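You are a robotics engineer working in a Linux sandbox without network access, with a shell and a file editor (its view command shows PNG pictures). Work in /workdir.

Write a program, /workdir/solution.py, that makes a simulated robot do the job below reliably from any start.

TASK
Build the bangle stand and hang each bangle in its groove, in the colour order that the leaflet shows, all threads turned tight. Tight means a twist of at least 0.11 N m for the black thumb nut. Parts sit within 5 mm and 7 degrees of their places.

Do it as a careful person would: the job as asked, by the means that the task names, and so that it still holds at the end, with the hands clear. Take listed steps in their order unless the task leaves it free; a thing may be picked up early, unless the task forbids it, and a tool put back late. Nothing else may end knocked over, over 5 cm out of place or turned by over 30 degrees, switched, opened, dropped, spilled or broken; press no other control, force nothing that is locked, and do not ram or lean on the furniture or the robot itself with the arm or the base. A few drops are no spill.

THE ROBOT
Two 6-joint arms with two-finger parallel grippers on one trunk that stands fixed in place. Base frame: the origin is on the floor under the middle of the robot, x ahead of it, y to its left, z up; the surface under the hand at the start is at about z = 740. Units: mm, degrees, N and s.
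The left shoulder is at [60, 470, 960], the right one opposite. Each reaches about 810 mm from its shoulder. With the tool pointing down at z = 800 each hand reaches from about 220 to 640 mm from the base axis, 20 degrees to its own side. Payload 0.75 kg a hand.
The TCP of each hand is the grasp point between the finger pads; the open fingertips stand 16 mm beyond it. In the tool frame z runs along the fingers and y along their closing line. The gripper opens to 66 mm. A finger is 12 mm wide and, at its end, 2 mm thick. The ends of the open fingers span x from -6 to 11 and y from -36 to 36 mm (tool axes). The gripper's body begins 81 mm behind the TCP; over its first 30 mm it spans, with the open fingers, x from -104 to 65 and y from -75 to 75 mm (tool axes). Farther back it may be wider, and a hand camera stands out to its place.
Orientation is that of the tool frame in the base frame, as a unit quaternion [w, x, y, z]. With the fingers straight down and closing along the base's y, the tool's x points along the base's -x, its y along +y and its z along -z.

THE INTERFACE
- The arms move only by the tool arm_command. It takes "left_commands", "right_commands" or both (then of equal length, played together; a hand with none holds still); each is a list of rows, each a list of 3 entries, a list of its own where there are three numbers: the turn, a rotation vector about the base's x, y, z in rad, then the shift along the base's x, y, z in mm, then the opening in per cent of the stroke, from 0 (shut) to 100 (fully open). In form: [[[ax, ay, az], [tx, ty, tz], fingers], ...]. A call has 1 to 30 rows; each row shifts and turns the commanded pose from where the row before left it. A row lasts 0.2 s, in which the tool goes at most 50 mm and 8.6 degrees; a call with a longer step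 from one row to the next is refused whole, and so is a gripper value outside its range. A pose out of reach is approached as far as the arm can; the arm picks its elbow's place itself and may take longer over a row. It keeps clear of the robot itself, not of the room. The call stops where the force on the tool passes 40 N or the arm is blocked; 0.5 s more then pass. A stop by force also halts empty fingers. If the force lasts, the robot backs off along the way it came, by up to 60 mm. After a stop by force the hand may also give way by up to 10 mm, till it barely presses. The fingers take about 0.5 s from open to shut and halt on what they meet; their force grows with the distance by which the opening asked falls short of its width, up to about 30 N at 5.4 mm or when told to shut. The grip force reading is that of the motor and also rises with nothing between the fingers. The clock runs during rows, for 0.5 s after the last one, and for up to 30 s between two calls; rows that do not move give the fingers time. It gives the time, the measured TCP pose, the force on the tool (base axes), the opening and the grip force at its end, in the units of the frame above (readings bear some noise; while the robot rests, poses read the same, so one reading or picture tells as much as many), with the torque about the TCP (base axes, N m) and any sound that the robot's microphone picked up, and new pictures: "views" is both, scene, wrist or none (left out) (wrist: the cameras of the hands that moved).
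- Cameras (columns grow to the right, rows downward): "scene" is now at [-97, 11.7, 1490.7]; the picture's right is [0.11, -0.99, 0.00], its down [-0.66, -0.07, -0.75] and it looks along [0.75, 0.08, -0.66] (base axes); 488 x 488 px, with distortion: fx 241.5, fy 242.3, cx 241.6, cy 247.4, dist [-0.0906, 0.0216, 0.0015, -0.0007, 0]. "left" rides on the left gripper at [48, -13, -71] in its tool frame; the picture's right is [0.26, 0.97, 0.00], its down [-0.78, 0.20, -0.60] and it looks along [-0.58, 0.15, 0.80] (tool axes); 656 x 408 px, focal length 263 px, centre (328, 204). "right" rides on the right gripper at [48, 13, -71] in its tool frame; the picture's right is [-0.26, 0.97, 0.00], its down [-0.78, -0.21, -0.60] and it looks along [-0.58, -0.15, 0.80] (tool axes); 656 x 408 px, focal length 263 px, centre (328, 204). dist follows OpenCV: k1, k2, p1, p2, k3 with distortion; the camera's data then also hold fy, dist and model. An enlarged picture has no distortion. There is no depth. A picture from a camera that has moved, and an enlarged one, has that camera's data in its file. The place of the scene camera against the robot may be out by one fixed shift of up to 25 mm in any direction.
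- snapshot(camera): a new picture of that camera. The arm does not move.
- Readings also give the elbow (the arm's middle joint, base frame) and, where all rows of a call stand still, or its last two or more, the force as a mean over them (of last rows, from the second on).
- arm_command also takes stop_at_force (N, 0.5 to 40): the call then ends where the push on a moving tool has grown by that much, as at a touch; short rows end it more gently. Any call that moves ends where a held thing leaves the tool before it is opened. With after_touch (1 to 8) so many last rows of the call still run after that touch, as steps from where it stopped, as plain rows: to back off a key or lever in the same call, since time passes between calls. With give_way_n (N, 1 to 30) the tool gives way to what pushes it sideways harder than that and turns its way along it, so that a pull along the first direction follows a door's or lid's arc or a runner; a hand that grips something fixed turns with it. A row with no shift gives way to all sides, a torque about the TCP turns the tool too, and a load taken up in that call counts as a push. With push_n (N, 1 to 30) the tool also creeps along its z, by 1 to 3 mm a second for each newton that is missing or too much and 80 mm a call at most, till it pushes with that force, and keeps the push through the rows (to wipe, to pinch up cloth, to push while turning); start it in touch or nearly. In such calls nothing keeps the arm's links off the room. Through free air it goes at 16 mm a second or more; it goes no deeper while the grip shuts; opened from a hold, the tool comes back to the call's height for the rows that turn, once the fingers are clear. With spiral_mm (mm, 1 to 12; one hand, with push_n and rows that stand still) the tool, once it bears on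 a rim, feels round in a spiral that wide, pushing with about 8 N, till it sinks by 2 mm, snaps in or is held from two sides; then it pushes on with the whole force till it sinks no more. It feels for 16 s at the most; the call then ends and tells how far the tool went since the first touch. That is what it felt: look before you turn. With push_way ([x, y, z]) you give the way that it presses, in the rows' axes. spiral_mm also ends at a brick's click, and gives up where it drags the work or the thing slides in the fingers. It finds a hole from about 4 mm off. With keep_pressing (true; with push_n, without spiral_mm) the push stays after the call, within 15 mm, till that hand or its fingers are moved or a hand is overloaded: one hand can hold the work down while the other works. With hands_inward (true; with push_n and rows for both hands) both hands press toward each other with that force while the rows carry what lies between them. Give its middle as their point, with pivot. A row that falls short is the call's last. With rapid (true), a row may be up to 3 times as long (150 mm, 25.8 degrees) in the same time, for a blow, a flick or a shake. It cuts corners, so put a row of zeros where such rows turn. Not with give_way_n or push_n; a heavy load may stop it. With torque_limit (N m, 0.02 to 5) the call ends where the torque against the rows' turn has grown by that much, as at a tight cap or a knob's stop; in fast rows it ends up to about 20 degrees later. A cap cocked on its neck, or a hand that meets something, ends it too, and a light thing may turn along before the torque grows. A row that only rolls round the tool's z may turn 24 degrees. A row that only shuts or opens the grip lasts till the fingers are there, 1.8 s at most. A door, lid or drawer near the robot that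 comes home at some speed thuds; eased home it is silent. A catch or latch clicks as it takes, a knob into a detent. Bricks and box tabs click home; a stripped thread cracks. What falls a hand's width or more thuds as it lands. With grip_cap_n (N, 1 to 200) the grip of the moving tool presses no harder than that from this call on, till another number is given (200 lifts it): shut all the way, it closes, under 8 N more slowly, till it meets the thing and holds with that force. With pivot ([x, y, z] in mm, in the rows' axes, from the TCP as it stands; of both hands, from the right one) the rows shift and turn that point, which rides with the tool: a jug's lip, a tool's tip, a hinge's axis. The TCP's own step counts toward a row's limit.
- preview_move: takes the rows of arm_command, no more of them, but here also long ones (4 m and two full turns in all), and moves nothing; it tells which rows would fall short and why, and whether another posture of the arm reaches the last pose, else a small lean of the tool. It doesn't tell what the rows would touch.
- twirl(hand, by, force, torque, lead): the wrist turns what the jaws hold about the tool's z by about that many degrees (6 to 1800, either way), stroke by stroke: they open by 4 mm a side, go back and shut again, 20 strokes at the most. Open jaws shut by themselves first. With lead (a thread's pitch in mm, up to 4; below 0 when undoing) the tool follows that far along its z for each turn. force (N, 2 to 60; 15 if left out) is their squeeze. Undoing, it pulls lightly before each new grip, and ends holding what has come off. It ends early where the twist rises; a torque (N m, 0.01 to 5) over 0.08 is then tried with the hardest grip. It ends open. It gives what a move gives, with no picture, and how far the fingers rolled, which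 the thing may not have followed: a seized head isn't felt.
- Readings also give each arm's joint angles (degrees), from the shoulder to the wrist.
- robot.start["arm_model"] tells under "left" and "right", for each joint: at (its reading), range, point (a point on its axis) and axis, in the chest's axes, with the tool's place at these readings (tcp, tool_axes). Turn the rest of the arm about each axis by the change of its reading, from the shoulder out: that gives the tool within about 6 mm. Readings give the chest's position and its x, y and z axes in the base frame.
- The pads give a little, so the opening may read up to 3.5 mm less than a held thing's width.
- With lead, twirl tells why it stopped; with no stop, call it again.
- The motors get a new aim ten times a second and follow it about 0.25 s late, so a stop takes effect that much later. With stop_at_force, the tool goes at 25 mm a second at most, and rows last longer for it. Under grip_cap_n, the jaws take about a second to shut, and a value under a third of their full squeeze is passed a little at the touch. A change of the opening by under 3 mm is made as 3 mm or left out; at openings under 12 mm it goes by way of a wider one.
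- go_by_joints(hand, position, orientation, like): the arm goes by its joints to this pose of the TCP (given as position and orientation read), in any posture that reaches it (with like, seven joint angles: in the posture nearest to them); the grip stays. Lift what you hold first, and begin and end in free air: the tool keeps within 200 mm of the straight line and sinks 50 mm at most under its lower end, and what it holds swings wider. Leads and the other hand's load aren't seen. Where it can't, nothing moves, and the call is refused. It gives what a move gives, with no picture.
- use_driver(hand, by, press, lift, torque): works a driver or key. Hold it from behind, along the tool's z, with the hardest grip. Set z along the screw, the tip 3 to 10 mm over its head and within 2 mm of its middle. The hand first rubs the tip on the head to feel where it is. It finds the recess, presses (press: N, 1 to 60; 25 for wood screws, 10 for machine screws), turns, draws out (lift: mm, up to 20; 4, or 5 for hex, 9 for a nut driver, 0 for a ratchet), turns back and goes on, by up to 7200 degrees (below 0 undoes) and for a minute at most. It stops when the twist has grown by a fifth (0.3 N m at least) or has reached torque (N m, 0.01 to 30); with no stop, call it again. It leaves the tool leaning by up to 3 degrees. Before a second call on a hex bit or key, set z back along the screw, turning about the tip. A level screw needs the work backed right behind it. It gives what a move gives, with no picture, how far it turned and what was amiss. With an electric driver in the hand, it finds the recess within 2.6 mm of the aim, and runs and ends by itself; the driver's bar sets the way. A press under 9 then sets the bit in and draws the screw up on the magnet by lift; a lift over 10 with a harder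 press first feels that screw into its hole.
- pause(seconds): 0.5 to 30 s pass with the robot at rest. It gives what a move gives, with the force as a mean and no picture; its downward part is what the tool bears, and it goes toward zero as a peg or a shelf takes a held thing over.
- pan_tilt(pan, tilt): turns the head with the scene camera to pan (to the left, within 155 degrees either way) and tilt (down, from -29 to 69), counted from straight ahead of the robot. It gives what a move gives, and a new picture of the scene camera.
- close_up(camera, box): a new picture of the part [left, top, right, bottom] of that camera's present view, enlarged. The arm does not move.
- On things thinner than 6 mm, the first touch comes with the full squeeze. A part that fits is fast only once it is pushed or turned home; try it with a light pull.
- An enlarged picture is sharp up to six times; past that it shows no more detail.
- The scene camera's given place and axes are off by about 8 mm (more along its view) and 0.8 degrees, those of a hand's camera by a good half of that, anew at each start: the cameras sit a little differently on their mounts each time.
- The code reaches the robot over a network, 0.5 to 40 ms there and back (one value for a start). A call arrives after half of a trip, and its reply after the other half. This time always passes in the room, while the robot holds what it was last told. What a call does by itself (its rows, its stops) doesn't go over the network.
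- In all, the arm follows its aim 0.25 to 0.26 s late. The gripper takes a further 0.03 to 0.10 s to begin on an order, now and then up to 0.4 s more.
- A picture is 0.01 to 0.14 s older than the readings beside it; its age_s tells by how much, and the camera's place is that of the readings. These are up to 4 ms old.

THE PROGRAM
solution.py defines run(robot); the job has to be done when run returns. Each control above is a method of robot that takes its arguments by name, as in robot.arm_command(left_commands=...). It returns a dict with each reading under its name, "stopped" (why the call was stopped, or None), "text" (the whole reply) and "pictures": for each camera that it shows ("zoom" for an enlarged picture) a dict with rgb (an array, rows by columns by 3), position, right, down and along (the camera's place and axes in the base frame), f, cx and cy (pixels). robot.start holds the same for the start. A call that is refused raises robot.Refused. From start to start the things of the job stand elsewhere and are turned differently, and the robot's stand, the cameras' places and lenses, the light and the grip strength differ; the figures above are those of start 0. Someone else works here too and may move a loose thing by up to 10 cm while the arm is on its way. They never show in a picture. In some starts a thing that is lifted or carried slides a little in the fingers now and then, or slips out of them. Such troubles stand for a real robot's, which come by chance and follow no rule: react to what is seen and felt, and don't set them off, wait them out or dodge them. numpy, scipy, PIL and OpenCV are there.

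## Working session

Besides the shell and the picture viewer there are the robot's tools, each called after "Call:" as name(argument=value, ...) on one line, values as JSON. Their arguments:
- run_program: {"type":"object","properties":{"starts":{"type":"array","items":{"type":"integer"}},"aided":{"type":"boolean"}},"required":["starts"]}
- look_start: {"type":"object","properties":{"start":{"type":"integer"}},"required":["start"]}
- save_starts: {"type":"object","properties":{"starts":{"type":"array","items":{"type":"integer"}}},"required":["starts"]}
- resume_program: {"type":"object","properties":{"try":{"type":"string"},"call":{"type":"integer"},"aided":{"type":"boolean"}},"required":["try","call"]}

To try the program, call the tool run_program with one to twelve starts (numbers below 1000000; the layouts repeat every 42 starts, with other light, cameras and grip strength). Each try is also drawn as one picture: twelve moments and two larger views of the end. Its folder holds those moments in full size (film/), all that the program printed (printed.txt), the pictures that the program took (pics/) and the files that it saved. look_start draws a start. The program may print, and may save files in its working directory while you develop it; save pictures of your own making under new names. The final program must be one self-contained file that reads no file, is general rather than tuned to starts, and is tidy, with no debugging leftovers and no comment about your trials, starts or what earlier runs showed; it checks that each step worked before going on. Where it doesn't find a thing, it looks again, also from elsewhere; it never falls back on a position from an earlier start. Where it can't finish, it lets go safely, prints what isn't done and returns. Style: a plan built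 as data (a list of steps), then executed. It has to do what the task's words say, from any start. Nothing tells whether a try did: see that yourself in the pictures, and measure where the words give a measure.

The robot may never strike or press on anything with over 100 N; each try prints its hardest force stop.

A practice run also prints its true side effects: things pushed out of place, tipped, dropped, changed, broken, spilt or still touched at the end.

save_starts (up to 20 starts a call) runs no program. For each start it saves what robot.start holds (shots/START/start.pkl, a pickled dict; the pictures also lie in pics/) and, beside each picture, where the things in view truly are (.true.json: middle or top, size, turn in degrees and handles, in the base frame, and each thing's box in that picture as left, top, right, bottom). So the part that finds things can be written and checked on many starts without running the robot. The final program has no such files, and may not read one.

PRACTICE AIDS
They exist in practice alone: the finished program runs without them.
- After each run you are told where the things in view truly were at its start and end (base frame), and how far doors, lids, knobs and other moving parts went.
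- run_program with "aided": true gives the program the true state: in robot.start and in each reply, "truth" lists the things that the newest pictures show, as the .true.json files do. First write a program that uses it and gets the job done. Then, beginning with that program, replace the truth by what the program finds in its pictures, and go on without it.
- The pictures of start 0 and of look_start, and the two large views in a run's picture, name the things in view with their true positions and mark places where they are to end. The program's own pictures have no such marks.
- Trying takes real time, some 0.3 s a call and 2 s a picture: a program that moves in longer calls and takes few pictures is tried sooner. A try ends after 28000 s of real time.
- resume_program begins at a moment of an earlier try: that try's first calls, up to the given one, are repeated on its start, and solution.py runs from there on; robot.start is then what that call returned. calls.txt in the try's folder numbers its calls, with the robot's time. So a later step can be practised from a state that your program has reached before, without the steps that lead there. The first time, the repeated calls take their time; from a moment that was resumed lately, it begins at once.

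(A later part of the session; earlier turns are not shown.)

```bash
cd /workdir; cat src/70_skills.py src/80_plan.py
```

```text
# ------------------------------------------------------------ getting ready

def clear_view(bench):
    for arm in bench.arms:
        arm.follow(paced(arm, [arm.q, arm.joints_for(PARK[arm.hand])])).go()


def level_head(bench):
    """Find the foot, and correct the head's height and tilt so that the foot lies level on the table."""
    seen = bench.search_foot(spread([1, 1, 4], 20)).pose
    upright = turn_about(bench.head.pose[:3, 3], np.cross(seen[:3, 2], EZ))
    correction = shift(z=FOOT_TOP - (upright @ seen)[2, 3]) @ upright
    bench.head.pose, seen = correction @ bench.head.pose, correction @ seen
    bench.foot.pose, bench.foot.place = level(seen[:3, 3], yaw_of(seen[:3, 0])), "foot"


def find_tray(bench, overview, side):
    """A tray's pose, from its dark floor and then its wooden rim."""
    _, rough = find_rectangle(overview, is_darker, TRAY_HALF, 200, 25, shift(470, 300 * side, TRAY_FLOOR),
                              (150, 110), 4.0, range(-24, 25, 6))
    view = bench.look(bench.head, square(rough[:3, 3], 150, 60), 20)
    _, pose = find_rectangle(view, is_wood, TRAY_HALF, 6, 6, level(rough[:3, 3]), 60, 2.0, range(-24, 25, 2))
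    score, pose = find_rectangle(view, is_wood, TRAY_HALF, 5, 5, pose, 6, 1.5, np.arange(-1.5, 2, 0.5))
    if score < 0.1:
        raise Trouble("a tray is not in sight")
    # Rolls may hide the left tray's near rim, and its post holder hides the far one.
    options = [pose @ shift(x=x) for x in range(-40, 41, 2)]
    return options[likeness(view, FULL_HOLDER, options).argmax()] if side > 0 else pose


def find_leaflet(overview, tray):
    """The leaflet stands behind a tray: its lower edge is a dark line, and its print is busy."""
    pose = find_line(overview, shift(tray[0, 3] + 240, tray[1, 3] + 40, TABLE), (110, 150), range(-28, 29), dark_line)
    colour, valid = overview.plan(pose @ turned(y=-75) @ shift(x=140), (110, 400), 4.0)
    busy = (np.abs(np.diff(colour.mean(-1), axis=1)).clip(0, 8) * valid[:, 1:]).mean(1)
    return pose @ shift(y=4 * np.convolve(busy, np.ones(100), "same").argmax() - 400)


def fill_slots(bench, parts, slots):
    """Tell which of these parts stands in which slot of a holder."""
    view = bench.look(bench.head, np.vstack([put(slot, part.shape.corners) for slot in slots for part in parts]), 15)
    scores = np.array([likeness(view, part.shape, slots, bench.things()) for part in parts])
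    for row, column in zip(*linear_sum_assignment(-scores)):
        parts[row].pose = slots[column]
    for part in parts:
        guess = Guess(part.shape, part.pose, spread(2, [2, 2, 1])).fit([view], bench.things(part), (6, 3, 2))
        part.pose = guess.pose if guess.share > 0.2 else None


def survey(bench):
    overview = bench.look(bench.head, WORK_AREA, 0)
    left, right = (find_tray(bench, overview, side) for side in (1, -1))
    before_trays = shift((left + right)[0, 3] / 2 - 220, 0, TABLE)
    bench.edge = find_line(overview, before_trays, (80, 300), range(-4, 5), brightening)
    bench.fixtures = [(TRAY, left), (POST_HOLDER, left), (TRAY, right), (RACK, right), (SIGN_HOLDER, right),
                      (LEAFLET, find_leaflet(overview, right))]
    trays = {"post": left, "roll": left, "bangle": right, "nut": right, "sign": right}
    bench.parts = [bench.foot] + [Part(place.part, trays[place.part.split()[-1]][:3, 3]) for place in PLACES.values()]
    for family, slots in (("post", POST_SLOTS), ("bangle", RACK_SLOTS), ("sign", SIGN_SLOTS)):
        fill_slots(bench, [part for part in bench.parts if part.name.endswith(family)],
                   [trays[family] @ slot for slot in slots])
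    for part in bench.parts:
        if part.pose is None:
            bench.find(part, bench.head, part.seen, 230)


def calibration_poses(bench, arm):
    """Poses in which a hand's camera sees the foot, with the joints as different as may be."""
    space, toward = bench.space(arm), yaw_of(bench.foot.pose[:3, 3] - arm.shoulder)
    for swing, tilt, height in ((0, 0, 1010), (-65, 12, 960), (-50, -22, 930), (0, 30, 900),
                                (55, -20, 960), (70, 20, 990), (20, -10, 900), (-25, 35, 1000),
                                (30, 35, 950), (-35, 25, 880), (10, 20, 1060)):
        pose = tool_pose([0, 0, height], toward + swing, tilt)
        eye, sight = put(pose, arm.mount[:3, 3]), pose[:3, :3] @ unit([-0.33, 0, 1])
        pose[:2, 3] = (bench.foot.pose[:3, 3] - eye - sight * (FOOT_TOP - eye[2]) / sight[2])[:2]
        for nearer in range(0, 200, 10):
            option = shift(*-nearer * heading(toward)) @ pose
            q = arm.joints_for(option)
            if arm.allows(q, 8) and min(space.gap(*body) for body in moving_bodies(arm, q)) >= ROOMY:
                yield option
                break


def calibrate(bench, hand):
    """Learn where an arm and its camera truly are, from views of its fingers and of the foot."""
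    arm = next(arm for arm in bench.arms if arm.hand == hand)
    for number, pose in enumerate(islice(calibration_poses(bench, arm), 7)):
        bench.travel(arm, pose, 40.0)
        if number == 0:
            arm.sight_fingers()
        bench.locate_foot()
        arm.sight(FOOT, bench.foot.pose, bench.things(bench.foot))
    bench.park(arm)
    if sum(q is not None for q, *_ in arm.sights) < 4:
        raise Trouble(f"the {hand} camera does not see the foot")


def reach_in(arm, tool, grasp, force=FULL_GRIP):
    """Close in on a grasp from the standoff, and shut the jaws on it."""
    for back, step in ((13, 15), (0, 5)):
        pose = tool @ shift(z=-back)
        arm.line(pose, step).go().settle(pose, within=1.3, turn_within=1.5, tries=3)
        if apart(arm.pose, pose)[0] > 7:
            let_go(arm, grasp.opening)
            raise Trouble(f"something is in the way of the {arm.hand} hand")
    width = arm.grip(force)
    if not -min(2.5, 0.7 * grasp.width) < width - grasp.width < (3 if grasp.lean is IDENTITY else 7):
        let_go(arm, grasp.opening)
        raise Trouble(f"the {arm.hand} hand closed to {width:.0f} mm instead of {grasp.width:.0f}")


def let_go(arm, opening, back=STANDOFF):
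    """Take all strain off, open the jaws and draw back."""
    arm.load = None
    arm.relax().jaws(opening).go(free=False)
    poses = [arm.pose @ shift(z=-share * back) for share in (1, 0.7, 0.4)]
    arm.line(next((pose for pose in poses if arm.allows(arm.joints_for(pose))), arm.pose), 10).go()


def slide_foot(bench, arm, grasp, path):
    """Pull the foot along a path. It trails the soft arm, so each pull is reckoned from where it has got to."""
    bench.park(bench.other(arm))
    arm.opening = grasp.opening
    bench.travel(arm, bench.foot.pose @ grasp.pose @ shift(z=-STANDOFF))
    planned = bench.foot.pose
    bench.locate_foot()
    guess = Guess(FOOT, bench.foot.pose, spread(1, 3)).fit([arm.look()], bench.things(bench.foot))
    if guess.share < 0.4 or apart(planned, guess.pose)[0] > 8:
        raise Trouble("the foot is no longer where it was")
    reach_in(arm, guess.pose @ grasp.pose, grasp)
    hold, lead = inv(bench.foot.pose) @ arm.pose, bench.foot.pose
    for goal in path[1:-1:2] + 5 * path[-1:]:
        before, lead, grip = lead, goal @ inv(bench.foot.pose) @ lead, inv(arm.pose) @ bench.foot.pose
        count = int(max(np.divide(apart(before, lead), (10, 5)))) + 1
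        joints = [arm.joints_for(blend(before, lead, (i + 1) / count) @ hold) for i in range(count)]
        if not all(arm.allows(q) for q in joints) or not near(lead, goal, 50, 25):
            break
        trailing = arm.follow(joints).go(free=False).pose @ grip
        bench.locate_foot(level(np.r_[trailing[:2, 3], FOOT_TOP], yaw_of(trailing[:3, 0])))
        if near(bench.foot.pose, path[-1], 4, 2):
            break
    let_go(arm, grasp.opening)


def bring_foot(bench):
    """Slide and turn the foot to where both arms can work over it."""
    for part in bench.parts:
        if part.pose is None:
            bench.seek(part)
    for done in range(6):
        bench.locate_foot()
        floor = FootMap(bench)
        for arm, grasp, region, goal in floor.strokes(0.7 * done ** 2):
            tools = [bench.foot.pose @ grasp.pose @ shift(z=-back) for back in (0, STANDOFF)]
            if tightness(Space(bench.things(bench.foot)), arm, tools, grasp.opening) < np.inf:
                slide_foot(bench, arm, grasp, floor.path(region, goal))
                break
        else:
            return


# ---------------------------------------------------------------- assembly

# A move takes a part and brings it to a goal: the name of a place, or a pose on the table, from where it goes on.
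Move = namedtuple("Move", "cost part choice goal")
DETOUR = 5.0     # the cost of putting a part down on its way


def lift_for(part, pose):
    """How far a part is lifted straight up. For a bangle that hangs, or lies flat, a little is enough."""
    return part.kind.lift if part.kind.gates or not part.place and abs(pose[2, 1]) < 0.5 else 8


def pick_visit(bench, arm, part, pose, may_clear=False):
    """The ways to take a part. Loose bangles near it may be cleared away first."""
    movable = [other for other in bench.parts if may_clear and other is not part and other.name.endswith("bangle")
               and other.pose is not None and not other.place and apart(other.pose, pose)[0] < 230]
    return Visit(Space(bench.things(part, *movable)), arm, pose, lift_for(part, pose) * EZ,
                 part.kind.symmetries, part.kind.grasps, taking=True, movable=movable)


def place_visit(bench, arm, part, name, grasps):
    end, start = put(target := bench.target(name), way_in(name))
    return Visit(Space(bench.things(part)), arm, frame(target[:3, :3], end), start - end,
                 part.kind.symmetries, grasps, tilt=0 if part.kind.gates else 30)


def rest_visit(bench, arm, part, pose, grasps):
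    return Visit(Space(bench.things(part)), arm, shift(z=1) @ pose, 30 * EZ, part.kind.symmetries, grasps)


def direct_choice(bench, part, pose, name):
    """The best way to take a part at a pose and bring it to a place without letting go."""
    return min((choose(pick_visit(bench, arm, part, pose, True), place_visit(bench, arm, part, name, part.kind.grasps))
                for arm in bench.arms), key=first)


def stepping_stones(bench, name):
    """Free places of the same sort, where a post or a roll can be taken anew by either hand."""
    return [other for other, place in PLACES.items()
            if other != name and other.endswith(name.split()[-1]) and other.endswith(("post", "roll"))
            and bench.mounted(place.parent) and not bench.mounted(other)]


def best_move(bench, part, name):
    """The best way to bring a part to its place: at once, or by way of another place of its sort."""
    choice = direct_choice(bench, part, part.pose, name)
    moves = [Move(choice.cost, part, choice, name)]
    for stone in stepping_stones(bench, name) if choice.cost > 8 else ():
        choice = direct_choice(bench, part, part.pose, stone)
        if choice.arm:
            onward = direct_choice(bench, part, bench.target(stone) @ shift(z=part.kind.stop), name)
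            moves.append(Move(choice.cost + onward.cost + 2, part, choice, stone))
    return min(moves, key=first)


def free_rests(bench, part):
    """Poses in which a part can be put down with room around it, those on its way to the stand first."""
    space, trays = Space(bench.things(part)), [pose[1, 3] for shape, pose in bench.fixtures if shape is TRAY]
    spots = [np.array([bench.edge[0, 3] + x, y, 0])
             for x in range(70, 330, 40) for y in np.arange(min(trays) - 170, max(trays) + 100, 40)]
    spots = [spot + bench.ground(spot) * EZ for spot in spots
             if bench.ground(spot) < FOOT_TOP and spot[1] > WALL_Y + 90]
    stand, source = bench.foot.pose[:3, 3], part.pose[:3, 3]
    spots.sort(key=lambda spot: norm((spot - stand)[:2] * [2, 1]) + 0.7 * norm(spot - source))
    for spot, (rest, yaws) in product(spots, part.kind.rests):
        size = np.ptp(put(rest, part.shape.corners), axis=0)
        steady = size[2] < 5.5 * size[:2].min()
        for yaw in range(0, int(yaws[-1]) + 1, 45) if steady else ():
            pose = level(spot, yaw) @ shift(*-put(rest, part.shape.middle)[:2]) @ rest
            corners = put(pose, part.shape.corners)
            if (corners[:, 0].min() > bench.edge[0, 3] + 15 and space.gap(part.shape, shift(z=14) @ pose) > 13
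                    and all(bench.ground(corner) == spot[2] for corner in corners[::5])):
                yield pose


def take(bench, part, choice):
    """Pick a part up. Returns False if others had to be cleared away first, or if it lies otherwise than it seemed."""
    arm, grasp = choice.arm, choice.grasp
    if choice.blockers:
        set_aside(bench, choice.blockers[0])
        return False
    bench.watch(bench.other(arm))
    planned = part.pose @ choice.symmetries[0]
    part.pose, arm.opening = planned, grasp.opening
    bench.travel(arm, planned @ grasp.pose @ grasp.lean @ shift(z=-STANDOFF))
    part.pose = seen = bench.sight_part(arm, part)
    if not near(seen, planned, 14, 20):
        return False
    tool, lift = seen @ grasp.pose @ grasp.lean, lift_for(part, seen)
    try:
        reach_in(arm, tool, grasp, FULL_GRIP if grasp.lean is IDENTITY else 8)
    except Trouble:
        if not part.place:
            part.lose(seen[:3, 3])
        raise
    arm.load, arm.held, arm.grasp = part, inv(grasp.pose), grasp
    if apart(arm.line(shift(z=lift) @ tool, 10).go(free=False).pose, shift(z=lift) @ tool)[0] > 11:
        arm.line(tool, 10).go(free=False)
        let_go(arm, grasp.opening)
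        raise Trouble(f"the {part.name} does not come free")
    part.place = None
    if arm.squeeze != FULL_GRIP:
        arm.grip()
    return True


def put_down(bench, arm, *poses):
    """Set the held part down: at a given pose, or wherever there is room, or else where it came from."""
    part, grasp = arm.load, arm.grasp._replace(pose=inv(arm.held))
    for pose in chain(poses, free_rests(bench, part), [part.pose]):
        choice = choose(rest_visit(bench, arm, part, pose, [grasp]), effort=60)
        if choice.arm and bench.has_way(arm, shift(z=30) @ (tool := pose @ choice.symmetries[0] @ grasp.pose)):
            bench.travel(arm, shift(z=30) @ tool)
            arm.line(shift(z=6) @ tool, 8).go().settle(shift(z=6) @ tool, within=2, turn_within=2, tries=2)
            arm.push(tool, -2 * EZ, tool[:3, 3])
            part.pose = pose
            return let_go(arm, grasp.opening)
    raise Trouble(f"there is no room to put the {part.name} down")


def transfer(bench, part, picks, pose, limit):
    """The best way, if there is one under a limit of cost, to take a part and put it down at a pose."""
    rests = [rest_visit(bench, pick.arm, part, pose, part.kind.grasps) for pick in picks]
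    choice = min((choose(pick, rest, effort=100, limit=limit) for pick, rest in zip(picks, rests)), key=first)
    if choice.arm and bench.has_way(choice.arm, shift(z=30) @ pose @ choice.symmetries[1] @ choice.grasp.pose):
< truncated lines 289-335 >
....place == name] or [part for part in parts if part.pose is not None]
    if not parts:
        raise Trouble(f"the {PLACES[name].part} is nowhere to be seen")
    move = min((best_move(bench, part, name) for part in parts), key=first)
    for part in parts:
        if move.cost > DETOUR + 7:
            move = min(move, best_detour(bench, part, name, move.cost), key=first)
    if not move.choice.arm:
        for part in parts:
            if not part.place:
                part.lose(put(part.pose, part.shape.middle))
        raise Trouble(f"the {PLACES[name].part} cannot be taken where it lies")
    if take(bench, move.part, move.choice):
        if not isinstance(move.goal, str):
            put_down(bench, move.choice.arm, move.goal)
        elif move.goal != name:
            seat(bench, move.choice.arm, move.goal)


class Fitting:
    """A held part on its way into a place. Points are given in the place's frame, for the part's origin."""

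    def __init__(self, bench, arm, name):
        self.bench, self.arm, self.name, self.kind = bench, arm, name, arm.load.kind
        self.end, self.start = way_in(name)
        self.symmetry = inv(likest(self.kind, arm.pose @ arm.held, bench.target(name))) @ arm.pose @ arm.held

    def tool(self, point):
        return self.bench.target(self.name) @ shift(*point) @ self.symmetry @ inv(self.arm.held)

    def where(self):
        return put(inv(self.bench.target(self.name)), (self.arm.pose @ self.arm.held)[:3, 3])

    def measure(self, doubt=HELD):
        self.bench.measure_load(self.arm, self.name, doubt)

    def settle(self, point, **options):
        tip = point + EZ * self.kind.shape.corners[:, 2].min() * bool(self.kind.gates)
        return self.arm.settle(self.tool(point), put(self.bench.target(self.name), tip), **options)

    def under_way(self):
        """Whether the part is between the start of its way and the end, or on its roll."""
        way, here = self.start - self.end, self.where() - self.end
        along = here @ unit(way)
        upright = apart(self.symmetry, inv(self.bench.target(self.name)) @ self.arm.pose @ self.arm.held)[1] < 10
        return upright and -25 < along < norm(way) - 10 and norm(here - along * unit(way)) < 15

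    def approach(self):
        """Bring the part to the start of its way in, and see how it sits in the hand there."""
        self.bench.locate_foot()
        if self.under_way():
            return self.measure()
        for _ in range(3):
            grasp = self.arm.grasp._replace(pose=inv(self.arm.held))
            choice = choose(place_visit(self.bench, self.arm, self.arm.load, self.name, [grasp]))
            if not choice.arm:
                put_down(self.bench, self.arm)
                raise Trouble("the part cannot be brought to its place as it is held")
            self.symmetry = choice.symmetries[0]
            planned = self.tool(self.start)
            self.bench.travel(self.arm, planned)
            self.bench.watch(self.bench.other(self.arm))
            self.bench.locate_foot()
            self.measure(CARRIED)
            if near(self.tool(self.start), planned, 12, 7):
                return

    def enter(self, gate):
        """Line the part up just over a gate and ease it in; if it lands on the rim, try a little to the side."""
        for offset in [0 * EX] * 2 + [0.9 * heading(yaw) for yaw in (0, 180, 90, 270)]:
            self.arm.line(self.tool((gate + 4) * EZ), 6).go()
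            self.settle((gate + 3) * EZ, within=1.2, weights=(1, 1, 0.6), tries=3)
            self.measure()
            self.settle(offset + (gate + 1.5) * EZ, within=0.5, turn_within=1.0, weights=(1, 1, 0.35))
            self.settle(offset + (gate - 5) * EZ, within=0.6, turn_within=1.5, weights=(1, 1, 0.4), tries=4, free=False)
            if self.where()[2] < gate - 3:
                return
        trouble = Trouble(f"the {self.arm.load.name} does not go in")
        if self.kind.flips and gate == self.kind.gates[0]:     # it may be held the wrong way up
            self.arm.line(self.tool(self.start), 6).go()
            put_down(self.bench, self.arm)
        raise trouble

    def insert(self):
        """Take the part through its gates and press it home, harder and with a little rocking if need be."""
        for gate in self.kind.gates:
            if self.where()[2] > gate - 4:
                self.enter(gate)
        held, tip = self.arm.held, self.bench.target(self.name)[:3, 3]
        for force, rock, enough in ((4, 0 * EX, 2), (9, 1.5 * EX, 2.5), (9, -1.5 * EX, 3),
                                    (12, 1.5 * EY, 3.5), (12, -1.5 * EY, 4)):
            self.arm.line(self.tool(self.end), 4).go(free=False)
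            self.arm.push(turn_about(tip, rad(rock)) @ self.tool(self.end), -force * EZ, tip)
            self.measure()
            *aside, height = self.where()
            if height < self.end[2] + enough:
                return
            if height > gate - 2 or norm(aside) > 4 or apart(held, self.arm.held)[1] > 5:     # it stands on the rim
                break
        if height > gate - 6:     # deeper in, it is let go to settle by its weight
            if PLACES[self.name].parent == "foot":
                self.arm.line(shift(z=self.start[2] - height) @ self.arm.pose, 6).go()
            raise Trouble(f"the {self.arm.load.name} does not go home")

    def thread(self):
        """Pass a bangle over its roll, clear of it, and lower it into the groove."""
        if not self.under_way():
            self.arm.line(self.tool(self.start), 10).go()
            self.settle(self.start, within=2.0, turn_within=2.5, tries=3)
        self.arm.line(self.tool(self.end), 10).go()
        self.measure()
        self.settle(self.end - 3 * EZ, within=1.5, turn_within=1.5, tries=3)
        self.settle(5.5 * EZ, within=1.2, turn_within=1.5, tries=3, free=False)


def mount(bench, name):
    for _ in range(14):
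        if PLACES[name].part == "nut" and bench.mounted(name) and bench.mounted(name).pose[2, 2] > 0:
            return
        for arm in bench.arms:
            if arm.load and arm.load.name == PLACES[name].part:
                return seat(bench, arm, name)
            if arm.load:
                put_down(bench, arm)
        advance(bench, name)
    raise Trouble(f"there is no way to bring the {PLACES[name].part} to its place")


def seat(bench, arm, name):
    """Put the held part in a place, let go, and see that it sits there."""
    part, fitting = arm.load, Fitting(bench, arm, name)
    fitting.approach()
    fitting.insert() if part.kind.gates else fitting.thread()
    part.pose, part.place = bench.target(name) @ shift(z=part.kind.stop), name
    let_go(arm, arm.grasp.opening)
    bench.inspect(arm, name)
    if part.kind.stop:
        if not on_stud(bench, name):
            raise Trouble(f"the {name} has not stayed on its stud")
        return
    distance, angle = bench.misfit(name)
    if distance > 4.2 or angle > 5.5:
        raise Trouble(f"the {name} sits {distance:.1f} mm and {angle:.1f} degrees from its place")


def on_stud(bench, name):
    """Whether a nut is on its stud. There the thread has caught it, so that it cannot be lifted off."""
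    nut = bench.mounted(name)
    if norm(put(inv(bench.target(name)), nut.pose[:3, 3])[:2]) > 9:
        nut.place = None
    return nut.place == name


NUT_OPENING, NUT_DEPTH = 35, 3.5
TIGHT = 0.12     # N m, a little over what a nut needs


def turning_range(bench, nut):
    """The arm, the slant and the range of yaws with which a nut is best turned."""
    space, options = Space(bench.things(nut)), [(np.inf,)]
    for tilt, arm in product(sorted(range(-24, 25, 6), key=abs), bench.arms):
        if (tilt / 9) ** 2 > min(options, key=first)[0]:
            break
        yaws = yaw_of(nut.pose[:3, 3] - arm.shoulder) + np.arange(150, -151, -15)
        tools = np.array([[pinch(nut.pose[:3, 3], yaw, tilt, NUT_DEPTH + more) for more in (6, -24)] for yaw in yaws])
        costs = reach_cost(arm, tools[:, 0, :3, 3] - (HAND + 6) * tools[:, 0, :3, 2])
        costs = np.array([cost if cost == np.inf else cost + tightness(space, arm, pair @ shift(z=-3), NUT_OPENING)
                          for cost, pair in zip(costs, tools)])
        runs, count = ndimage.label(costs < np.inf)
        for free in (runs == number for number in range(1, count + 1)):
            if free.sum() > 3:
                cost = 400 / np.ptp(yaws[free]) + (tilt / 9) ** 2 + 0.3 * costs[free].mean()
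                options.append((cost, arm, tilt, yaws[free]))
    if len(options) == 1:
        raise Trouble("no arm can turn the nut")
    _, arm, tilt, yaws = min(options, key=first)
    return arm, tilt, np.linspace(yaws[0], yaws[-1], int(np.ptp(yaws) / 19) + 2)


def stroke(arm, tools, **options):
    """Turn a nut through tool poses, and come back with open jaws.

    Returns the share of the way that was made, which is 0 if the nut was missed, and whether its twist ended it.
    """
    if apart(arm.pose, tools[0])[0] > 8:
        arm.line(tools[0], 6).go()
    arm.settle(tools[0], within=1.5, turn_within=2.0, tries=3)
    joints, resisted = [arm.joints_for(tool) for tool in tools], False
    if not all(arm.allows(q) for q in joints):
        raise Trouble("the nut is out of reach")
    try:
        arm.jaws(0).follow(joints[1:], rapid=True).go(free=False, rapid=True, **options)
    except Stopped as stop:
        resisted = "torque" in str(stop)
    made, held = norm(joints - arm.q, axis=1).argmin(), arm.width > 15
    arm.relax().jaws(NUT_OPENING).follow(joints[:max(made, 1)][::-1], rapid=True).go(rapid=True)
    return held * made / (len(joints) - 1), held and resisted


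def tighten(bench, name):
    """Run a nut down in strokes till it resists, turn on till the fingers slip on it, and try its twist again."""
    mount(bench, name)
    nut = bench.mounted(name)
    arm, tilt, yaws = turning_range(bench, nut)
    bench.watch(bench.other(arm))
    arm.opening = NUT_OPENING
    bench.travel(arm, pinch(nut.pose[:3, 3], yaws[0], tilt, NUT_DEPTH) @ shift(z=-24))
    turns, forced, tight = np.inf, False, False
    for _ in range(int(THREAD * 360 / np.ptp(yaws)) + 8):
        if turns > 2:
            bench.locate_foot()
            drift, turns = bench.inspect(arm, name), 0.0
            left = put(inv(bench.target(name)), nut.pose[:3, 3])[2]
            if tight and left < 1:
                return let_go(arm, NUT_OPENING, 30)
            if left < -4.5:     # only a nut that is upside down sinks so far, and the thread does not catch it
                nut.pose = nut.pose @ turned(x=180)
                break
            if tight or not on_stud(bench, name):
                break
            # The post wobbles in its hole, so the hand aims at the middle of that play.
            seat = put(drift, np.r_[put(bench.foot.pose, on_foot(name)[:3, 3])[:2], bench.target(name)[2, 3]])
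        heights = np.clip(left - turns - (yaws[0] - yaws) / 360, 0, STUD)
        tools = [pinch(seat + height * EZ, yaw, tilt, NUT_DEPTH) for height, yaw in zip(heights, yaws)]
        share, resisted = stroke(arm, tools, torque_limit=TIGHT)
        tight, forced = forced and resisted and share * np.ptp(yaws) < 65, resisted
        if forced and not tight:
            stroke(arm, tools[:3])
        turns += np.inf if tight or not share and not resisted else share * np.ptp(yaws) / 360
    let_go(arm, NUT_OPENING, 30)
    raise Trouble(f"the {name} does not run down tight")


def review(bench):
    """Look over the bangles once more, and hang anew any that has left its groove."""
    for name, place in PLACES.items():
        if not KINDS[place.part].gates:
            if bench.mounted(name):
                for arm in bench.arms:
                    bench.watch(arm)
                bench.inspect(bench.arm_near(bench.target(name)[:3, 3]), name)
            if not bench.mounted(name) or max(np.divide(bench.misfit(name), (4.5, 6.5))) > 1:
                mount(bench, name)


def rest_hands(bench):
    for arm in bench.arms:
        if arm.load:
            put_down(bench, arm)
    bench.park(*bench.arms)


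def recover(bench):
    """After trouble: note what has been dropped, take empty hands away from what they are at, and find the foot."""
    for arm in bench.arms:
        arm.cancel()
        arm.failures.append(arm.goal)
        if arm.load and not arm.holds():
            arm.load.lose((arm.pose @ arm.held)[:3, 3])
            arm.load = None
        if not arm.load and bench.fixtures and bench.space(arm).gap(*arm.bodies()[0]) < 8:
            let_go(arm, max(arm.opening, arm.width + 12))
    if bench.fixtures:
        try:
            bench.locate_foot()
        except Trouble:
            bench.park(*bench.arms)
            bench.locate_foot()


# ---------------------------------------------------------------- the plan

# needs names the place that has to be filled before a step can begin. Without a vital step, nothing more can be done.
Step = namedtuple("Step", "title action arguments needs vital", defaults=((), None, False))
ATTEMPTS = 6


def steps_for(name):
    yield Step(f"put the {name} in its place", mount, (name,), PLACES[name].parent)
    if PLACES[name].part == "nut":
        yield Step(f"turn the {name} tight", tighten, (name,), name)


PLAN = [
    Step("take the hands out of the view", clear_view, vital=True),
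    Step("find the foot", level_head, vital=True),
    Step("find the parts", survey, vital=True),
    *[Step(f"calibrate the {hand} arm", calibrate, (hand,), vital=True) for hand in SIDE],
    Step("set the foot where both arms reach it", bring_foot),
    *[step for name in PLACES for step in steps_for(name)],
    Step("check the stand", review),
]
HANDS_AWAY = Step("take the hands away", rest_hands)


def carry_out(bench, step, refused):
    """Try a step till it has worked. Returns whether it has."""
    for attempt in range(ATTEMPTS):
        try:
            if attempt or step is HANDS_AWAY:
                recover(bench)
            for arm in bench.arms if not attempt else ():
                arm.failures.clear()
            step.action(bench, *step.arguments)
            return True
        except (Trouble, refused) as trouble:
            print(f"Trying to {step.title}: {trouble}")
    return False


def run(robot):
    bench, undone, able = Bench(robot), [], True
    for step in PLAN:
        if not able or step.needs and not bench.mounted(step.needs):
            undone.append(step)
        elif not carry_out(bench, step, robot.Refused):
            undone.append(step)
            able = not step.vital and carry_out(bench, HANDS_AWAY, robot.Refused)
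    if not carry_out(bench, HANDS_AWAY, robot.Refused):
        undone.append(HANDS_AWAY)
    if undone:
        print("Not done: " + "; ".join(step.title for step in undone))
    else:
        print("The stand is built and the bangles hang.")
```

```bash
cd /workdir; cat src/50_robot.py src/20_kinematics.py; cat dev/t_carry.py dev/t_carry2.py
```

```text
# --------------------------------------------------------- arms and cameras

STICK = rad([0.27, 0.62, 0.3, 0.15, 0.12, 0.3])      # the lag that it takes to move each joint
SAG = rad([0, -0.18, -0.07, -0.8, -1.2, 0])          # the lag that each N m of gravity adds
STIFFNESS = np.array([43, 280, 230, 50, 42, 10.4])   # N m per rad
FULL_OPENING, FULL_GRIP = 66.0, 200.0


def limited(info, noise):
    """The information that is left of a measurement once noise of this covariance is added."""
    return info @ np.linalg.inv(np.eye(len(info)) + noise @ info)


def window(camera, pose, points, margin):
    """The box of a camera's plain picture that holds these points, in the picture's own proportions."""
    local = put(inv(pose), points)
    flat = local[:, :2] / np.maximum(local[:, 2:], 1)
    k1, k2 = camera.get("dist", (0, 0))[:2]
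    r2 = np.minimum((flat ** 2).sum(1, keepdims=True), 2)
    pixels = camera["f"] * flat * (1 + k1 * r2 + k2 * r2 ** 2) + [camera["cx"], camera["cy"]]
    size = np.array(camera["rgb"].shape[1::-1], float)
    low, high = np.clip(pixels.min(0), 0, size), np.clip(pixels.max(0), 0, size)
    pad = 2 * margin * camera["f"] / max(np.median(local[:, 2]), 30)
    half = size / 2 * np.clip(((high - low + pad) / size).max(), 1 / 6, 1)
    middle = np.clip((low + high) / 2, half, size - half)
    return [float(v) for v in np.clip(np.r_[middle - half, middle + half], 0, np.tile(size, 2))]


class Head:
    """The scene camera. It stays still and fixes the frame in which all places are told."""

    def __init__(self, robot):
        self.robot, self.camera = robot, robot.start["pictures"]["scene"]
        self.pose, self.white = camera_pose(self.camera), white_point(self.camera["rgb"])

    def look(self, points, margin=25.0):
        reply = self.robot.close_up(camera="scene", box=window(self.camera, self.pose, points, margin))
        return View(reply["pictures"]["zoom"], self.pose, self.white)


class Arm:
    """One arm with its camera. Poses are true ones: the readings, corrected by what the camera has shown.

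    Motions are queued by line, follow and jaws, and run by go.
    """

    def __init__(self, robot, hand, arms):
        self.robot, self.hand, self.arms = robot, hand, arms
        self.error, self.error_cov, self.sights = NO_ERROR.copy(), np.diag(ERROR_SD ** 2), []
        self.camera = robot.start["pictures"][hand]
        self.white = white_point(self.camera["rgb"])
        self.opening, self.squeeze, self.lean, self.rows = FULL_OPENING, FULL_GRIP, np.zeros(6), []
        self.load, self.held, self.grasp = None, None, None
        self.goal, self.failures = IDENTITY, []
        self.read(robot.start)
        self.mount = frame((inv(self.reading) @ camera_pose(self.camera))[:3, :3], [47.8, 12.8 * SIDE[hand], -70.7])
        self.command = self.sent = self.aim(self.q, 0)

    def read(self, reply):
        w, x, y, z = reply[self.hand + "_orientation"]
        self.q = self.end = rad(np.delete(reply[self.hand + "_joint angles"], 2))
        told = frame(Rotation.from_quat([x, y, z, w]).as_matrix(), reply[self.hand + "_position"])
        self.reading = frame(blend(told, links(self.hand, self.q)[-1], 0.5)[:3, :3], told[:3, 3])
        self.width = reply[self.hand + "_width"]

    def corrected(self, q, reading):
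        return self.links_at(q)[-1] @ inv(links(self.hand, q)[-1]) @ reading

    def links_at(self, q):
        return true_links(self.hand, q, self.error)

    @property
    def pose(self):
        return self.corrected(self.q, self.reading)

    @property
    def shoulder(self):
        return SHOULDER[self.hand] + self.error[6:9]

    def true_mount(self):
        return self.mount @ frame(rot(self.error[19:22]), self.error[22:25])

    def bodies(self, q=None, width=None):
        """The fingers, palm, forearm and upper arm as (shape, pose) pairs: now, or at other joint angles."""
        frames = self.links_at(self.q if q is None else q)
        tool = self.pose if q is None else frames[-1]
        return [(fingers(round(width or self.width)), tool), (PALM[self.hand], tool),
                (ARM_LINK, frames[2]), (ARM_LINK, frames[1])]

    def joints_for(self, pose):
        """The readings at which the tool truly is at this pose; None if it cannot get there."""
        reading = frame(pose[:3, :3], pose[:3, 3] - self.error[6:9] - 25 * unit(pose[:3, 3] - self.shoulder))
        for _ in range(4):
            q = solve_joints(self.hand, reading)
            if q is None:
                return None
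            reading = reading @ inv(self.links_at(q)[-1]) @ pose
        return solve_joints(self.hand, reading)

    def allows(self, q, spare=0.0):
        """Whether joint angles are within their range by some degrees, and keep the hand off the robot's deck."""
        if q is None or (q < JOINT_RANGE[:, 0] + rad(spare)).any() or (q > JOINT_RANGE[:, 1] - rad(spare)).any():
            return False
        return (put(links(self.hand, q)[-1], HAND_POINTS[self.hand])[:, ::2] - DECK).max(1).min() > 3 * spare

    def deck_edge(self):
        """The true x of the deck's edge, between the arms."""
        q = solve_joints(self.hand, tool_pose([240, 0, 860]))
        return DECK[0] + (self.links_at(q)[-1] - links(self.hand, q)[-1])[0, 3]

    def slopes(self, q, point):
        """The twist at a point for a unit turn of each joint."""
        axes, origins = joint_axes(self.hand, self.links_at(q))
        return np.c_[axes, np.cross(axes, point - origins)].T

    # The camera

    def look(self, points=None, margin=15.0):
        if points is None:
            picture = self.robot.snapshot(camera=self.hand)["pictures"][self.hand]
        else:
            area = window(self.camera, self.pose @ self.true_mount(), points, margin)
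            picture = self.robot.close_up(camera=self.hand, box=area)["pictures"]["zoom"]
        view = View(picture, self.pose @ self.true_mount(), self.white)
        view.cover(fingers(round(self.width)), self.pose, 2.0)
        return view

    def sight_fingers(self):
        """Learn how the camera sits on the hand from views of the fingertips against a light ground."""
        for opening in (FULL_OPENING, 26):
            width = self.jaws(opening).go().width
            self.fit_fingers(self.look(put(self.pose, [[3, -width / 2, 12], [3, width / 2, 12]]), 16), width)
        self.jaws(FULL_OPENING).go()

    def fit_fingers(self, view, width):
        view.pose, view.blind[:] = self.true_mount(), 0
        tips = Shape(Skin([finger(side, width, 18) for side in (-1, 1)], is_dark, DARK_HUE))
        starts = [shift(*depth * unit(tips.middle - view.eye)) for depth in (-6, 0, 6)]
        starts = [shift(*put(slide_onto(tips, start, view, 90), tips.middle) - tips.middle) for start in starts]
        guesses = [Guess(tips, start, spread(0.5, 5), view.eye).fit([view], (), (8, 5, 3, 2, 1)) for start in starts]
        guess = max(guesses, key=lambda guess: guess.share)
        if guess.share > 0.7:
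            self.sights.append((None, None, inv(guess.pose) @ view.pose, limited(guess.info, spread(0.15, 0.15))))
            self.calibrate()

    def camera_slopes(self, q, reading):
        """The camera's pose (in the tool's frame, if q is None) and its twist for a unit of each error."""
        if q is None:
            camera = self.true_mount()
            return camera, np.c_[np.zeros((6, 19)), np.kron(np.eye(2), camera[:3, :3])]
        camera, frames = self.corrected(q, reading) @ self.true_mount(), self.links_at(q)
        joints = self.slopes(q, camera[:3, 3]).T
        base = np.c_[np.eye(3), np.cross(np.eye(3), camera[:3, 3] - frames[0][:3, 3])]
        slides = [np.r_[0, 0, 0, way] for way in (EX, EY, EZ, frames[1][:3, 2], frames[2][:3, 2], frames[4][:3, 2])]
        sags = joints[1:] * gravity_torque(self.hand, q)[1:, None]
        return camera, np.vstack([joints, slides[:3], base[:2], slides[3:], sags,
                                  np.kron(np.eye(2), camera[:3, :3].T)]).T

    def sight(self, shape, pose, others=()):
        """Learn the arm's errors from a view of a shape whose pose is known. Returns whether it was seen."""
        noise, (_, slopes) = spread(0.06, 0.35), self.camera_slopes(self.q, self.reading)
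        prior = slopes @ self.error_cov @ slopes.T + noise
        doubt = self.camera["f"] * np.sqrt(np.trace(prior[:3, :3]) + np.trace(prior[3:, 3:]) / 200 ** 2)
        view = self.look() if doubt > 6 else self.look(put(pose, shape.corners), 20)
        starts = [pose]
        if doubt > 6:
            way = unit(put(pose, shape.middle) - view.eye)
            starts = (slide_onto(shape, shift(*depth * way) @ turn_about(view.eye, rad(roll) * way) @ pose, view,
                                 min(90, 2.5 * doubt)) for depth, roll in product((0, -20, 20), (0, -4, 4)))
        reaches = (24, 12, 6, 4, 3) if doubt > 6 else (14, 7, 4, 3)
        guess = best_fit((Guess(shape, start, 2 * prior, view.eye).fit([view], others, reaches)
                          for start in starts), 0.95)
        if guess.count < 60 or guess.share < 0.82:
            return False
        motion = pose @ inv(guess.pose)
        turn = np.kron(np.eye(2), motion[:3, :3])
        self.sights.append((self.q, self.reading, motion @ view.pose, limited(turn @ guess.info @ turn.T, noise)))
        self.calibrate()
        return True

    def calibrate(self):
        for _ in range(3):
            total, push = np.diag(ERROR_SD ** -2), -self.error / ERROR_SD ** 2
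            for q, reading, measured, info in self.sights:
                camera, slopes = self.camera_slopes(q, reading)
                miss = twist(measured @ inv(camera), camera[:3, 3])
                weight = info / max(1.0, np.sqrt(abs(miss @ info @ miss) / 16))
                total, push = total + slopes.T @ weight @ slopes, push + slopes.T @ weight @ miss
            self.error = self.error + np.linalg.solve(total, push)
        self.error_cov = np.linalg.inv(total)

    # Motion

    def aim(self, q, lean):
        """The command that brings the soft joints to rest at q, each pulled the way that lean says."""
        return links(self.hand, q + SAG * gravity_torque(self.hand, q) + STICK * lean)[-1]

    def towards(self, command, rapid=False):
        """Queue the rows that take the command there."""
        start, (distance, angle) = self.command, apart(self.command, command)
        parts = int(max(distance / 49, angle / 8.5) / (3 if rapid else 1)) + 1
        for part in range(1, parts + 1):
            pose = blend(start, command, part / parts)
            self.rows.append([rotvec(pose @ inv(self.command)).tolist(), (pose - self.command)[:3, 3].tolist(),
                              100 * self.opening / FULL_OPENING])
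            self.command = pose
        return self

    def follow(self, path, rapid=False):
        for q in path:
            self.lean = np.clip((q - self.end) / rad(0.12), -1, 1)
            self.end = q
            self.towards(self.aim(q, self.lean), rapid)
        return self

    def line(self, pose, step=20.0):
        """Queue a straight line; where it leaves the arm's reach, the joints turn evenly instead."""
        here = self.links_at(self.end)[-1]
        distance, angle = apart(here, pose)
        count = int(max(distance / step, angle / min(6.5, step / 2))) + 1
        path = [self.joints_for(blend(here, pose, i / count)) for i in range(1, count + 1)]
        if not self.allows(path[-1]):
            self.cancel()
            raise Trouble(f"the {self.hand} arm cannot reach {pose[:3, 3].round()}")
        if not all(self.allows(q) for q in path) or np.abs(np.diff([self.end] + path, axis=0)).max() > rad(25):
            path = np.linspace(self.end, path[-1], count + 1)[1:]
        return self.follow(path)

    def wait(self):
        return self.towards(self.command)

    def jaws(self, opening):
        self.opening = float(np.clip(opening, 0, FULL_OPENING))
        return self.wait()

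    def go(self, free=True, **options):
        """Run the queue, and read both arms: an idle one creeps.

        After a move through free air, the joints' lag tells where the command really is.
        """
        before, rows, self.rows = self.q, self.rows, []
        for start in range(0, len(rows), 30):
            reply = self.robot.arm_command(**{self.hand + "_commands": rows[start:start + 30]}, **options)
            for arm in self.arms:
                arm.read(reply)
            if reply["stopped"]:
                self.command = self.sent = self.reading
                raise Stopped(f"the {self.hand} arm was stopped: {reply['stopped']}")
            if "out of reach" in reply["text"]:
                self.command = self.sent = self.aim(self.q, 0)
                raise Trouble(f"the {self.hand} arm fell short of where it was sent")
        aimed = solve_joints(self.hand, self.command)
        if free and aimed is not None:
            lag = aimed - self.q - SAG * gravity_torque(self.hand, self.q)
            sliding = (np.abs(self.lean) == 1) & (np.abs(self.q - before) > rad(0.15))
            expected = np.where(sliding, STICK * self.lean, np.clip(lag, -STICK, STICK))
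            self.command = links(self.hand, aimed - 0.6 * (lag - expected))[-1]
        self.sent, self.lean = self.command, np.zeros(6)
        if self.load and not self.holds():
            raise Trouble(f"the {self.load.name} has slipped out of the {self.hand} hand")
        return self

    def holds(self):
        return self.opening == 0 and self.width > 0.3 * self.grasp.width

    def cancel(self):
        self.rows, self.command, self.end = [], self.sent, self.q

    def relax(self):
        """Queue the command under which the arm rests where it is."""
        return self.towards(self.aim(self.q, 0))

    def push(self, pose, force, point):
        """Go to a pose, or press toward it with this force at a point."""
        q = self.joints_for(pose)
        if q is not None:
            strain = self.slopes(q, point)[3:].T @ force / 1000 / STIFFNESS
            self.towards(self.aim(q + strain, np.clip((q - self.q) / rad(0.12), -1, 1))).go(free=False)

    def settle(self, pose, point=None, within=0.8, turn_within=0.8, tries=6, weights=(1, 1, 1), free=True):
        """Nudge the sticking joints till a point that rides with the tool is where it is at this pose."""
        local, extra = np.zeros(3) if point is None else put(inv(pose), point), np.zeros(6)
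        scale = np.r_[np.full(3, 1 / rad(turn_within)), 1.5 * np.array(weights) / within]
        for attempt in range(tries + 1):
            here = self.pose
            miss = twist(pose @ inv(here), put(here, local))
            good = norm(miss[3:] * weights) < within and deg(norm(miss[:3])) < turn_within
            if good or attempt == tries:
                return good
            change, before = fewest_joints(self.slopes(self.q, put(here, local)) * scale[:, None], miss * scale), self.q
            self.lean = np.sign(change)
            self.towards(self.aim(self.q, self.lean))     # with the slack taken up, all joints set off together
            self.towards(self.aim(self.q + change + extra * (extra * change > 0), self.lean)).go(free)
            extra = (np.abs(self.q - before) < rad(0.05)) * (extra + np.clip(change, -rad(0.12), rad(0.12)))

    def grip(self, force=FULL_GRIP):
        """Shut the jaws, and tell how wide they stay."""
        options = {} if force == self.squeeze else {"grip_cap_n": force}
        self.squeeze = force
        return self.jaws(0).go(free=False, **options).width


def fewest_joints(slopes, miss):
    """The change of the joints that makes up for a miss; each joint that moves adds some scatter of its own."""
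    options = []
    for choice in range(1, 64):
        used, change = (choice >> np.arange(6)) & 1 == 1, np.zeros(6)
        part = slopes[:, used]
        change[used] = np.linalg.solve(part.T @ part + np.eye(used.sum()) / rad(3) ** 2, part.T @ miss)
        options.append((norm(slopes @ change - miss) ** 2 + norm(part * rad(0.1)) ** 2, change))
    return min(options, key=first)[1]


# -------------------------------------------------------------- kinematics

SIDE = {"left": -1.0, "right": 1.0}
SHOULDER = {"left": np.array([60.0, 470.0, 960.0]), "right": np.array([60.0, -470.0, 960.0])}
ELBOW, FOREARM, HAND = np.array([59.6, 0.0, 300.0]), 300.0, 199.7
JOINT_RANGE = rad([[-173, 173], [-100, 68], [19, 165], [-173, 173], [8, 122], [-173, 173]])
LINK_MASSES = [(1, 0.8, [20, 0, 210]), (2, 0.32, [0, 0, 105]), (3, 0.41, [0, 0, 50]),
               (4, 0.12, [0, 0, 45]), (5, 0.75, [-8, 0, 0])]

# Errors of an arm: joint zeros, base shift, base tilt, link lengths, sag per N m, camera mount.
ERROR_SD = np.r_[rad([1.5, 1.5, 2, 3, 2, 3]), [15, 15, 8], rad([0.8, 0.8]), [4, 4, 2],
                 rad([0.05, 0.15, 0.3, 0.4, 0.2]), rad([0.4, 0.4, 0.4]), [3, 3, 5]]
NO_ERROR = np.zeros(len(ERROR_SD))


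def links(hand, q, error=NO_ERROR):
    """The frames of the six joints and of the tool."""
    side = SIDE[hand]
    steps = [(2, side, [0, 0, 0]), (1, 1, [0, 0, 0]), (1, 1, ELBOW + error[11] * EZ),
             (2, side, [0, 0, 200 + error[12]]), (1, 1, [0, 0, 100]), (2, side, [0, 0, 104.7 + error[13]])]
    pose = frame(spin(0, error[9]) @ spin(1, error[10]), SHOULDER[hand] + error[6:9])
    out = []
    for angle, (axis, sign, offset) in zip(q, steps):
        pose = pose @ frame(spin(axis, sign * angle), offset)
        out.append(pose)
    return out + [pose @ shift(z=95)]


def joint_axes(hand, frames):
    side = SIDE[hand]
    axes = [f[:3, i] * s for f, i, s in zip(frames, [2, 1, 1, 2, 1, 2], [side, 1, 1, side, 1, side])]
    return np.array(axes), np.array([f[:3, 3] for f in frames[:6]])


def gravity_torque(hand, q):
    frames = links(hand, q)
    axes, points = joint_axes(hand, frames)
    torque = np.zeros(6)
    for link, mass, centre in LINK_MASSES:
        arms = put(frames[link], centre) - points[:link + 1]
        torque[:link + 1] += (axes[:link + 1] * np.cross(arms, -9.81e-3 * mass * EZ)).sum(1)
    return torque


def true_links(hand, q, error):
    return links(hand, q + error[:6] + np.r_[0, error[14:19]] * gravity_torque(hand, q), error)


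def solve_joints(hand, pose):
    """Joint angles, elbow up, for a tool pose as the motors read it; None if it is too far."""
    side, upper = SIDE[hand], norm(ELBOW)
    wrist = pose[:3, 3] - HAND * pose[:3, 2] - SHOULDER[hand]
    cosine = (wrist @ wrist - upper ** 2 - FOREARM ** 2) / (2 * upper * FOREARM)
    if abs(cosine) >= 1:
        return None
    bend, kink = np.arccos(cosine), np.arctan2(ELBOW[0], ELBOW[2])
    waist = np.arctan2(wrist[1], wrist[0])
    shoulder = (np.arctan2(norm(wrist[:2]), wrist[2]) - kink
                - np.arctan2(FOREARM * np.sin(bend), upper + FOREARM * cosine))
    rest = (spin(2, waist) @ spin(1, shoulder + bend + kink)).T @ pose[:3, :3]
    return np.array([side * waist, shoulder, bend + kink, side * np.arctan2(rest[1, 2], rest[0, 2]),
                     np.arccos(np.clip(rest[2, 2], -1, 1)), side * np.arctan2(rest[2, 1], -rest[2, 0])])
import sys,pickle,os,time,collections;os.environ['OMP_NUM_THREADS']=os.environ['OPENBLAS_NUM_THREADS']='1'
from rp import *
def cases(k=None):
    for d,i,name,pi,hand,q0,q1,held,width,qo in sum((pickle.load(open(f'/tmp/carry{j}.pkl','rb')) for j in ((0,1) if k is None else (k,))),[]):
        R=Run.__new__(Run);R.dir=d;b=R.mark(i);arm=next(a for a in b.arms if a.hand==hand)
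        for a,q in((arm,q0),(b.other(arm),qo)):
            if q is not None: a.q=a.end=q;a.reading=links(a.hand,q)[-1]
        arm.load,arm.held,arm.width,arm.opening=b.parts[pi],held,width,0
        if q0 is not None and q1 is not None: yield d[-3:],name,b,arm,q1
def track(arm,path): return np.array([put(arm.links_at(q)[-1]@arm.held,arm.load.shape.middle) for q in np.vstack([arm.q,path])])
def stats(b,P):
    s=norm(np.diff(P,axis=0),axis=1);M=(P[1:]+P[:-1])/2;ins=put(inv(b.edge),M)[:,0]
    return s.sum(),(s*(M[:,2]-TABLE)).sum()/s.sum(),P[:,2].max()-TABLE,s[ins<20].sum(),s[ins<60].sum(),len(s)
if __name__=='__main__':
    D=collections.defaultdict(list);out=[]
    for run_,name,b,arm,q1 in cases(int(sys.argv[1])):
        t=time.process_time();path=b.way(arm,q1,20.) if hasattr(b,'way') else route(b.space(arm),arm,q1,20.);t=time.process_time()-t
        if path is None: print('none',run_,name);continue
        P=track(arm,path);out.append((run_,name,P,b.edge,np.r_[stats(b,P),t]))
    pickle.dump(out,open(f'/tmp/tracks{sys.argv[1]}.pkl','wb'))
import pickle,collections,sys
from lib import *
out=sum((pickle.load(open(f'/tmp/tracks{j}.pkl','rb')) for j in(0,1)),[]);D=collections.defaultdict(list)
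for r,name,P,e,s in out: D[name].append(s)
np.set_printoptions(precision=1);print('len meanh maxh <20 <60 rows cpu')
for k,v in D.items(): print(f'{k:14}',len(v),np.mean(v,0))
print('all',np.mean([o[4] for o in out],0),'max cpu',max(o[4][-1] for o in out))
ims=[]
for run_ in sys.argv[1:]:
    im=np.full((450,520,3),255,np.uint8)
    for r,name,P,e,s in out:
        if r==run_:
            cv2.line(im,(0,int(450-(e[0,3]-150)*.7)),(520,int(450-(e[0,3]-150)*.7)),(0,0,0),1)
            for a,c in zip(P,P[1:]):
                h=np.clip((a[2]-800)/250,0,1);cv2.line(im,(int(260-a[1]*.5),int(450-(a[0]-150)*.7)),(int(260-c[1]*.5),int(450-(c[0]-150)*.7)),(int(255*(1-h)),0,int(255*h)),1,cv2.LINE_AA)
    ims.append(im)
if ims: montage(ims,2)
```

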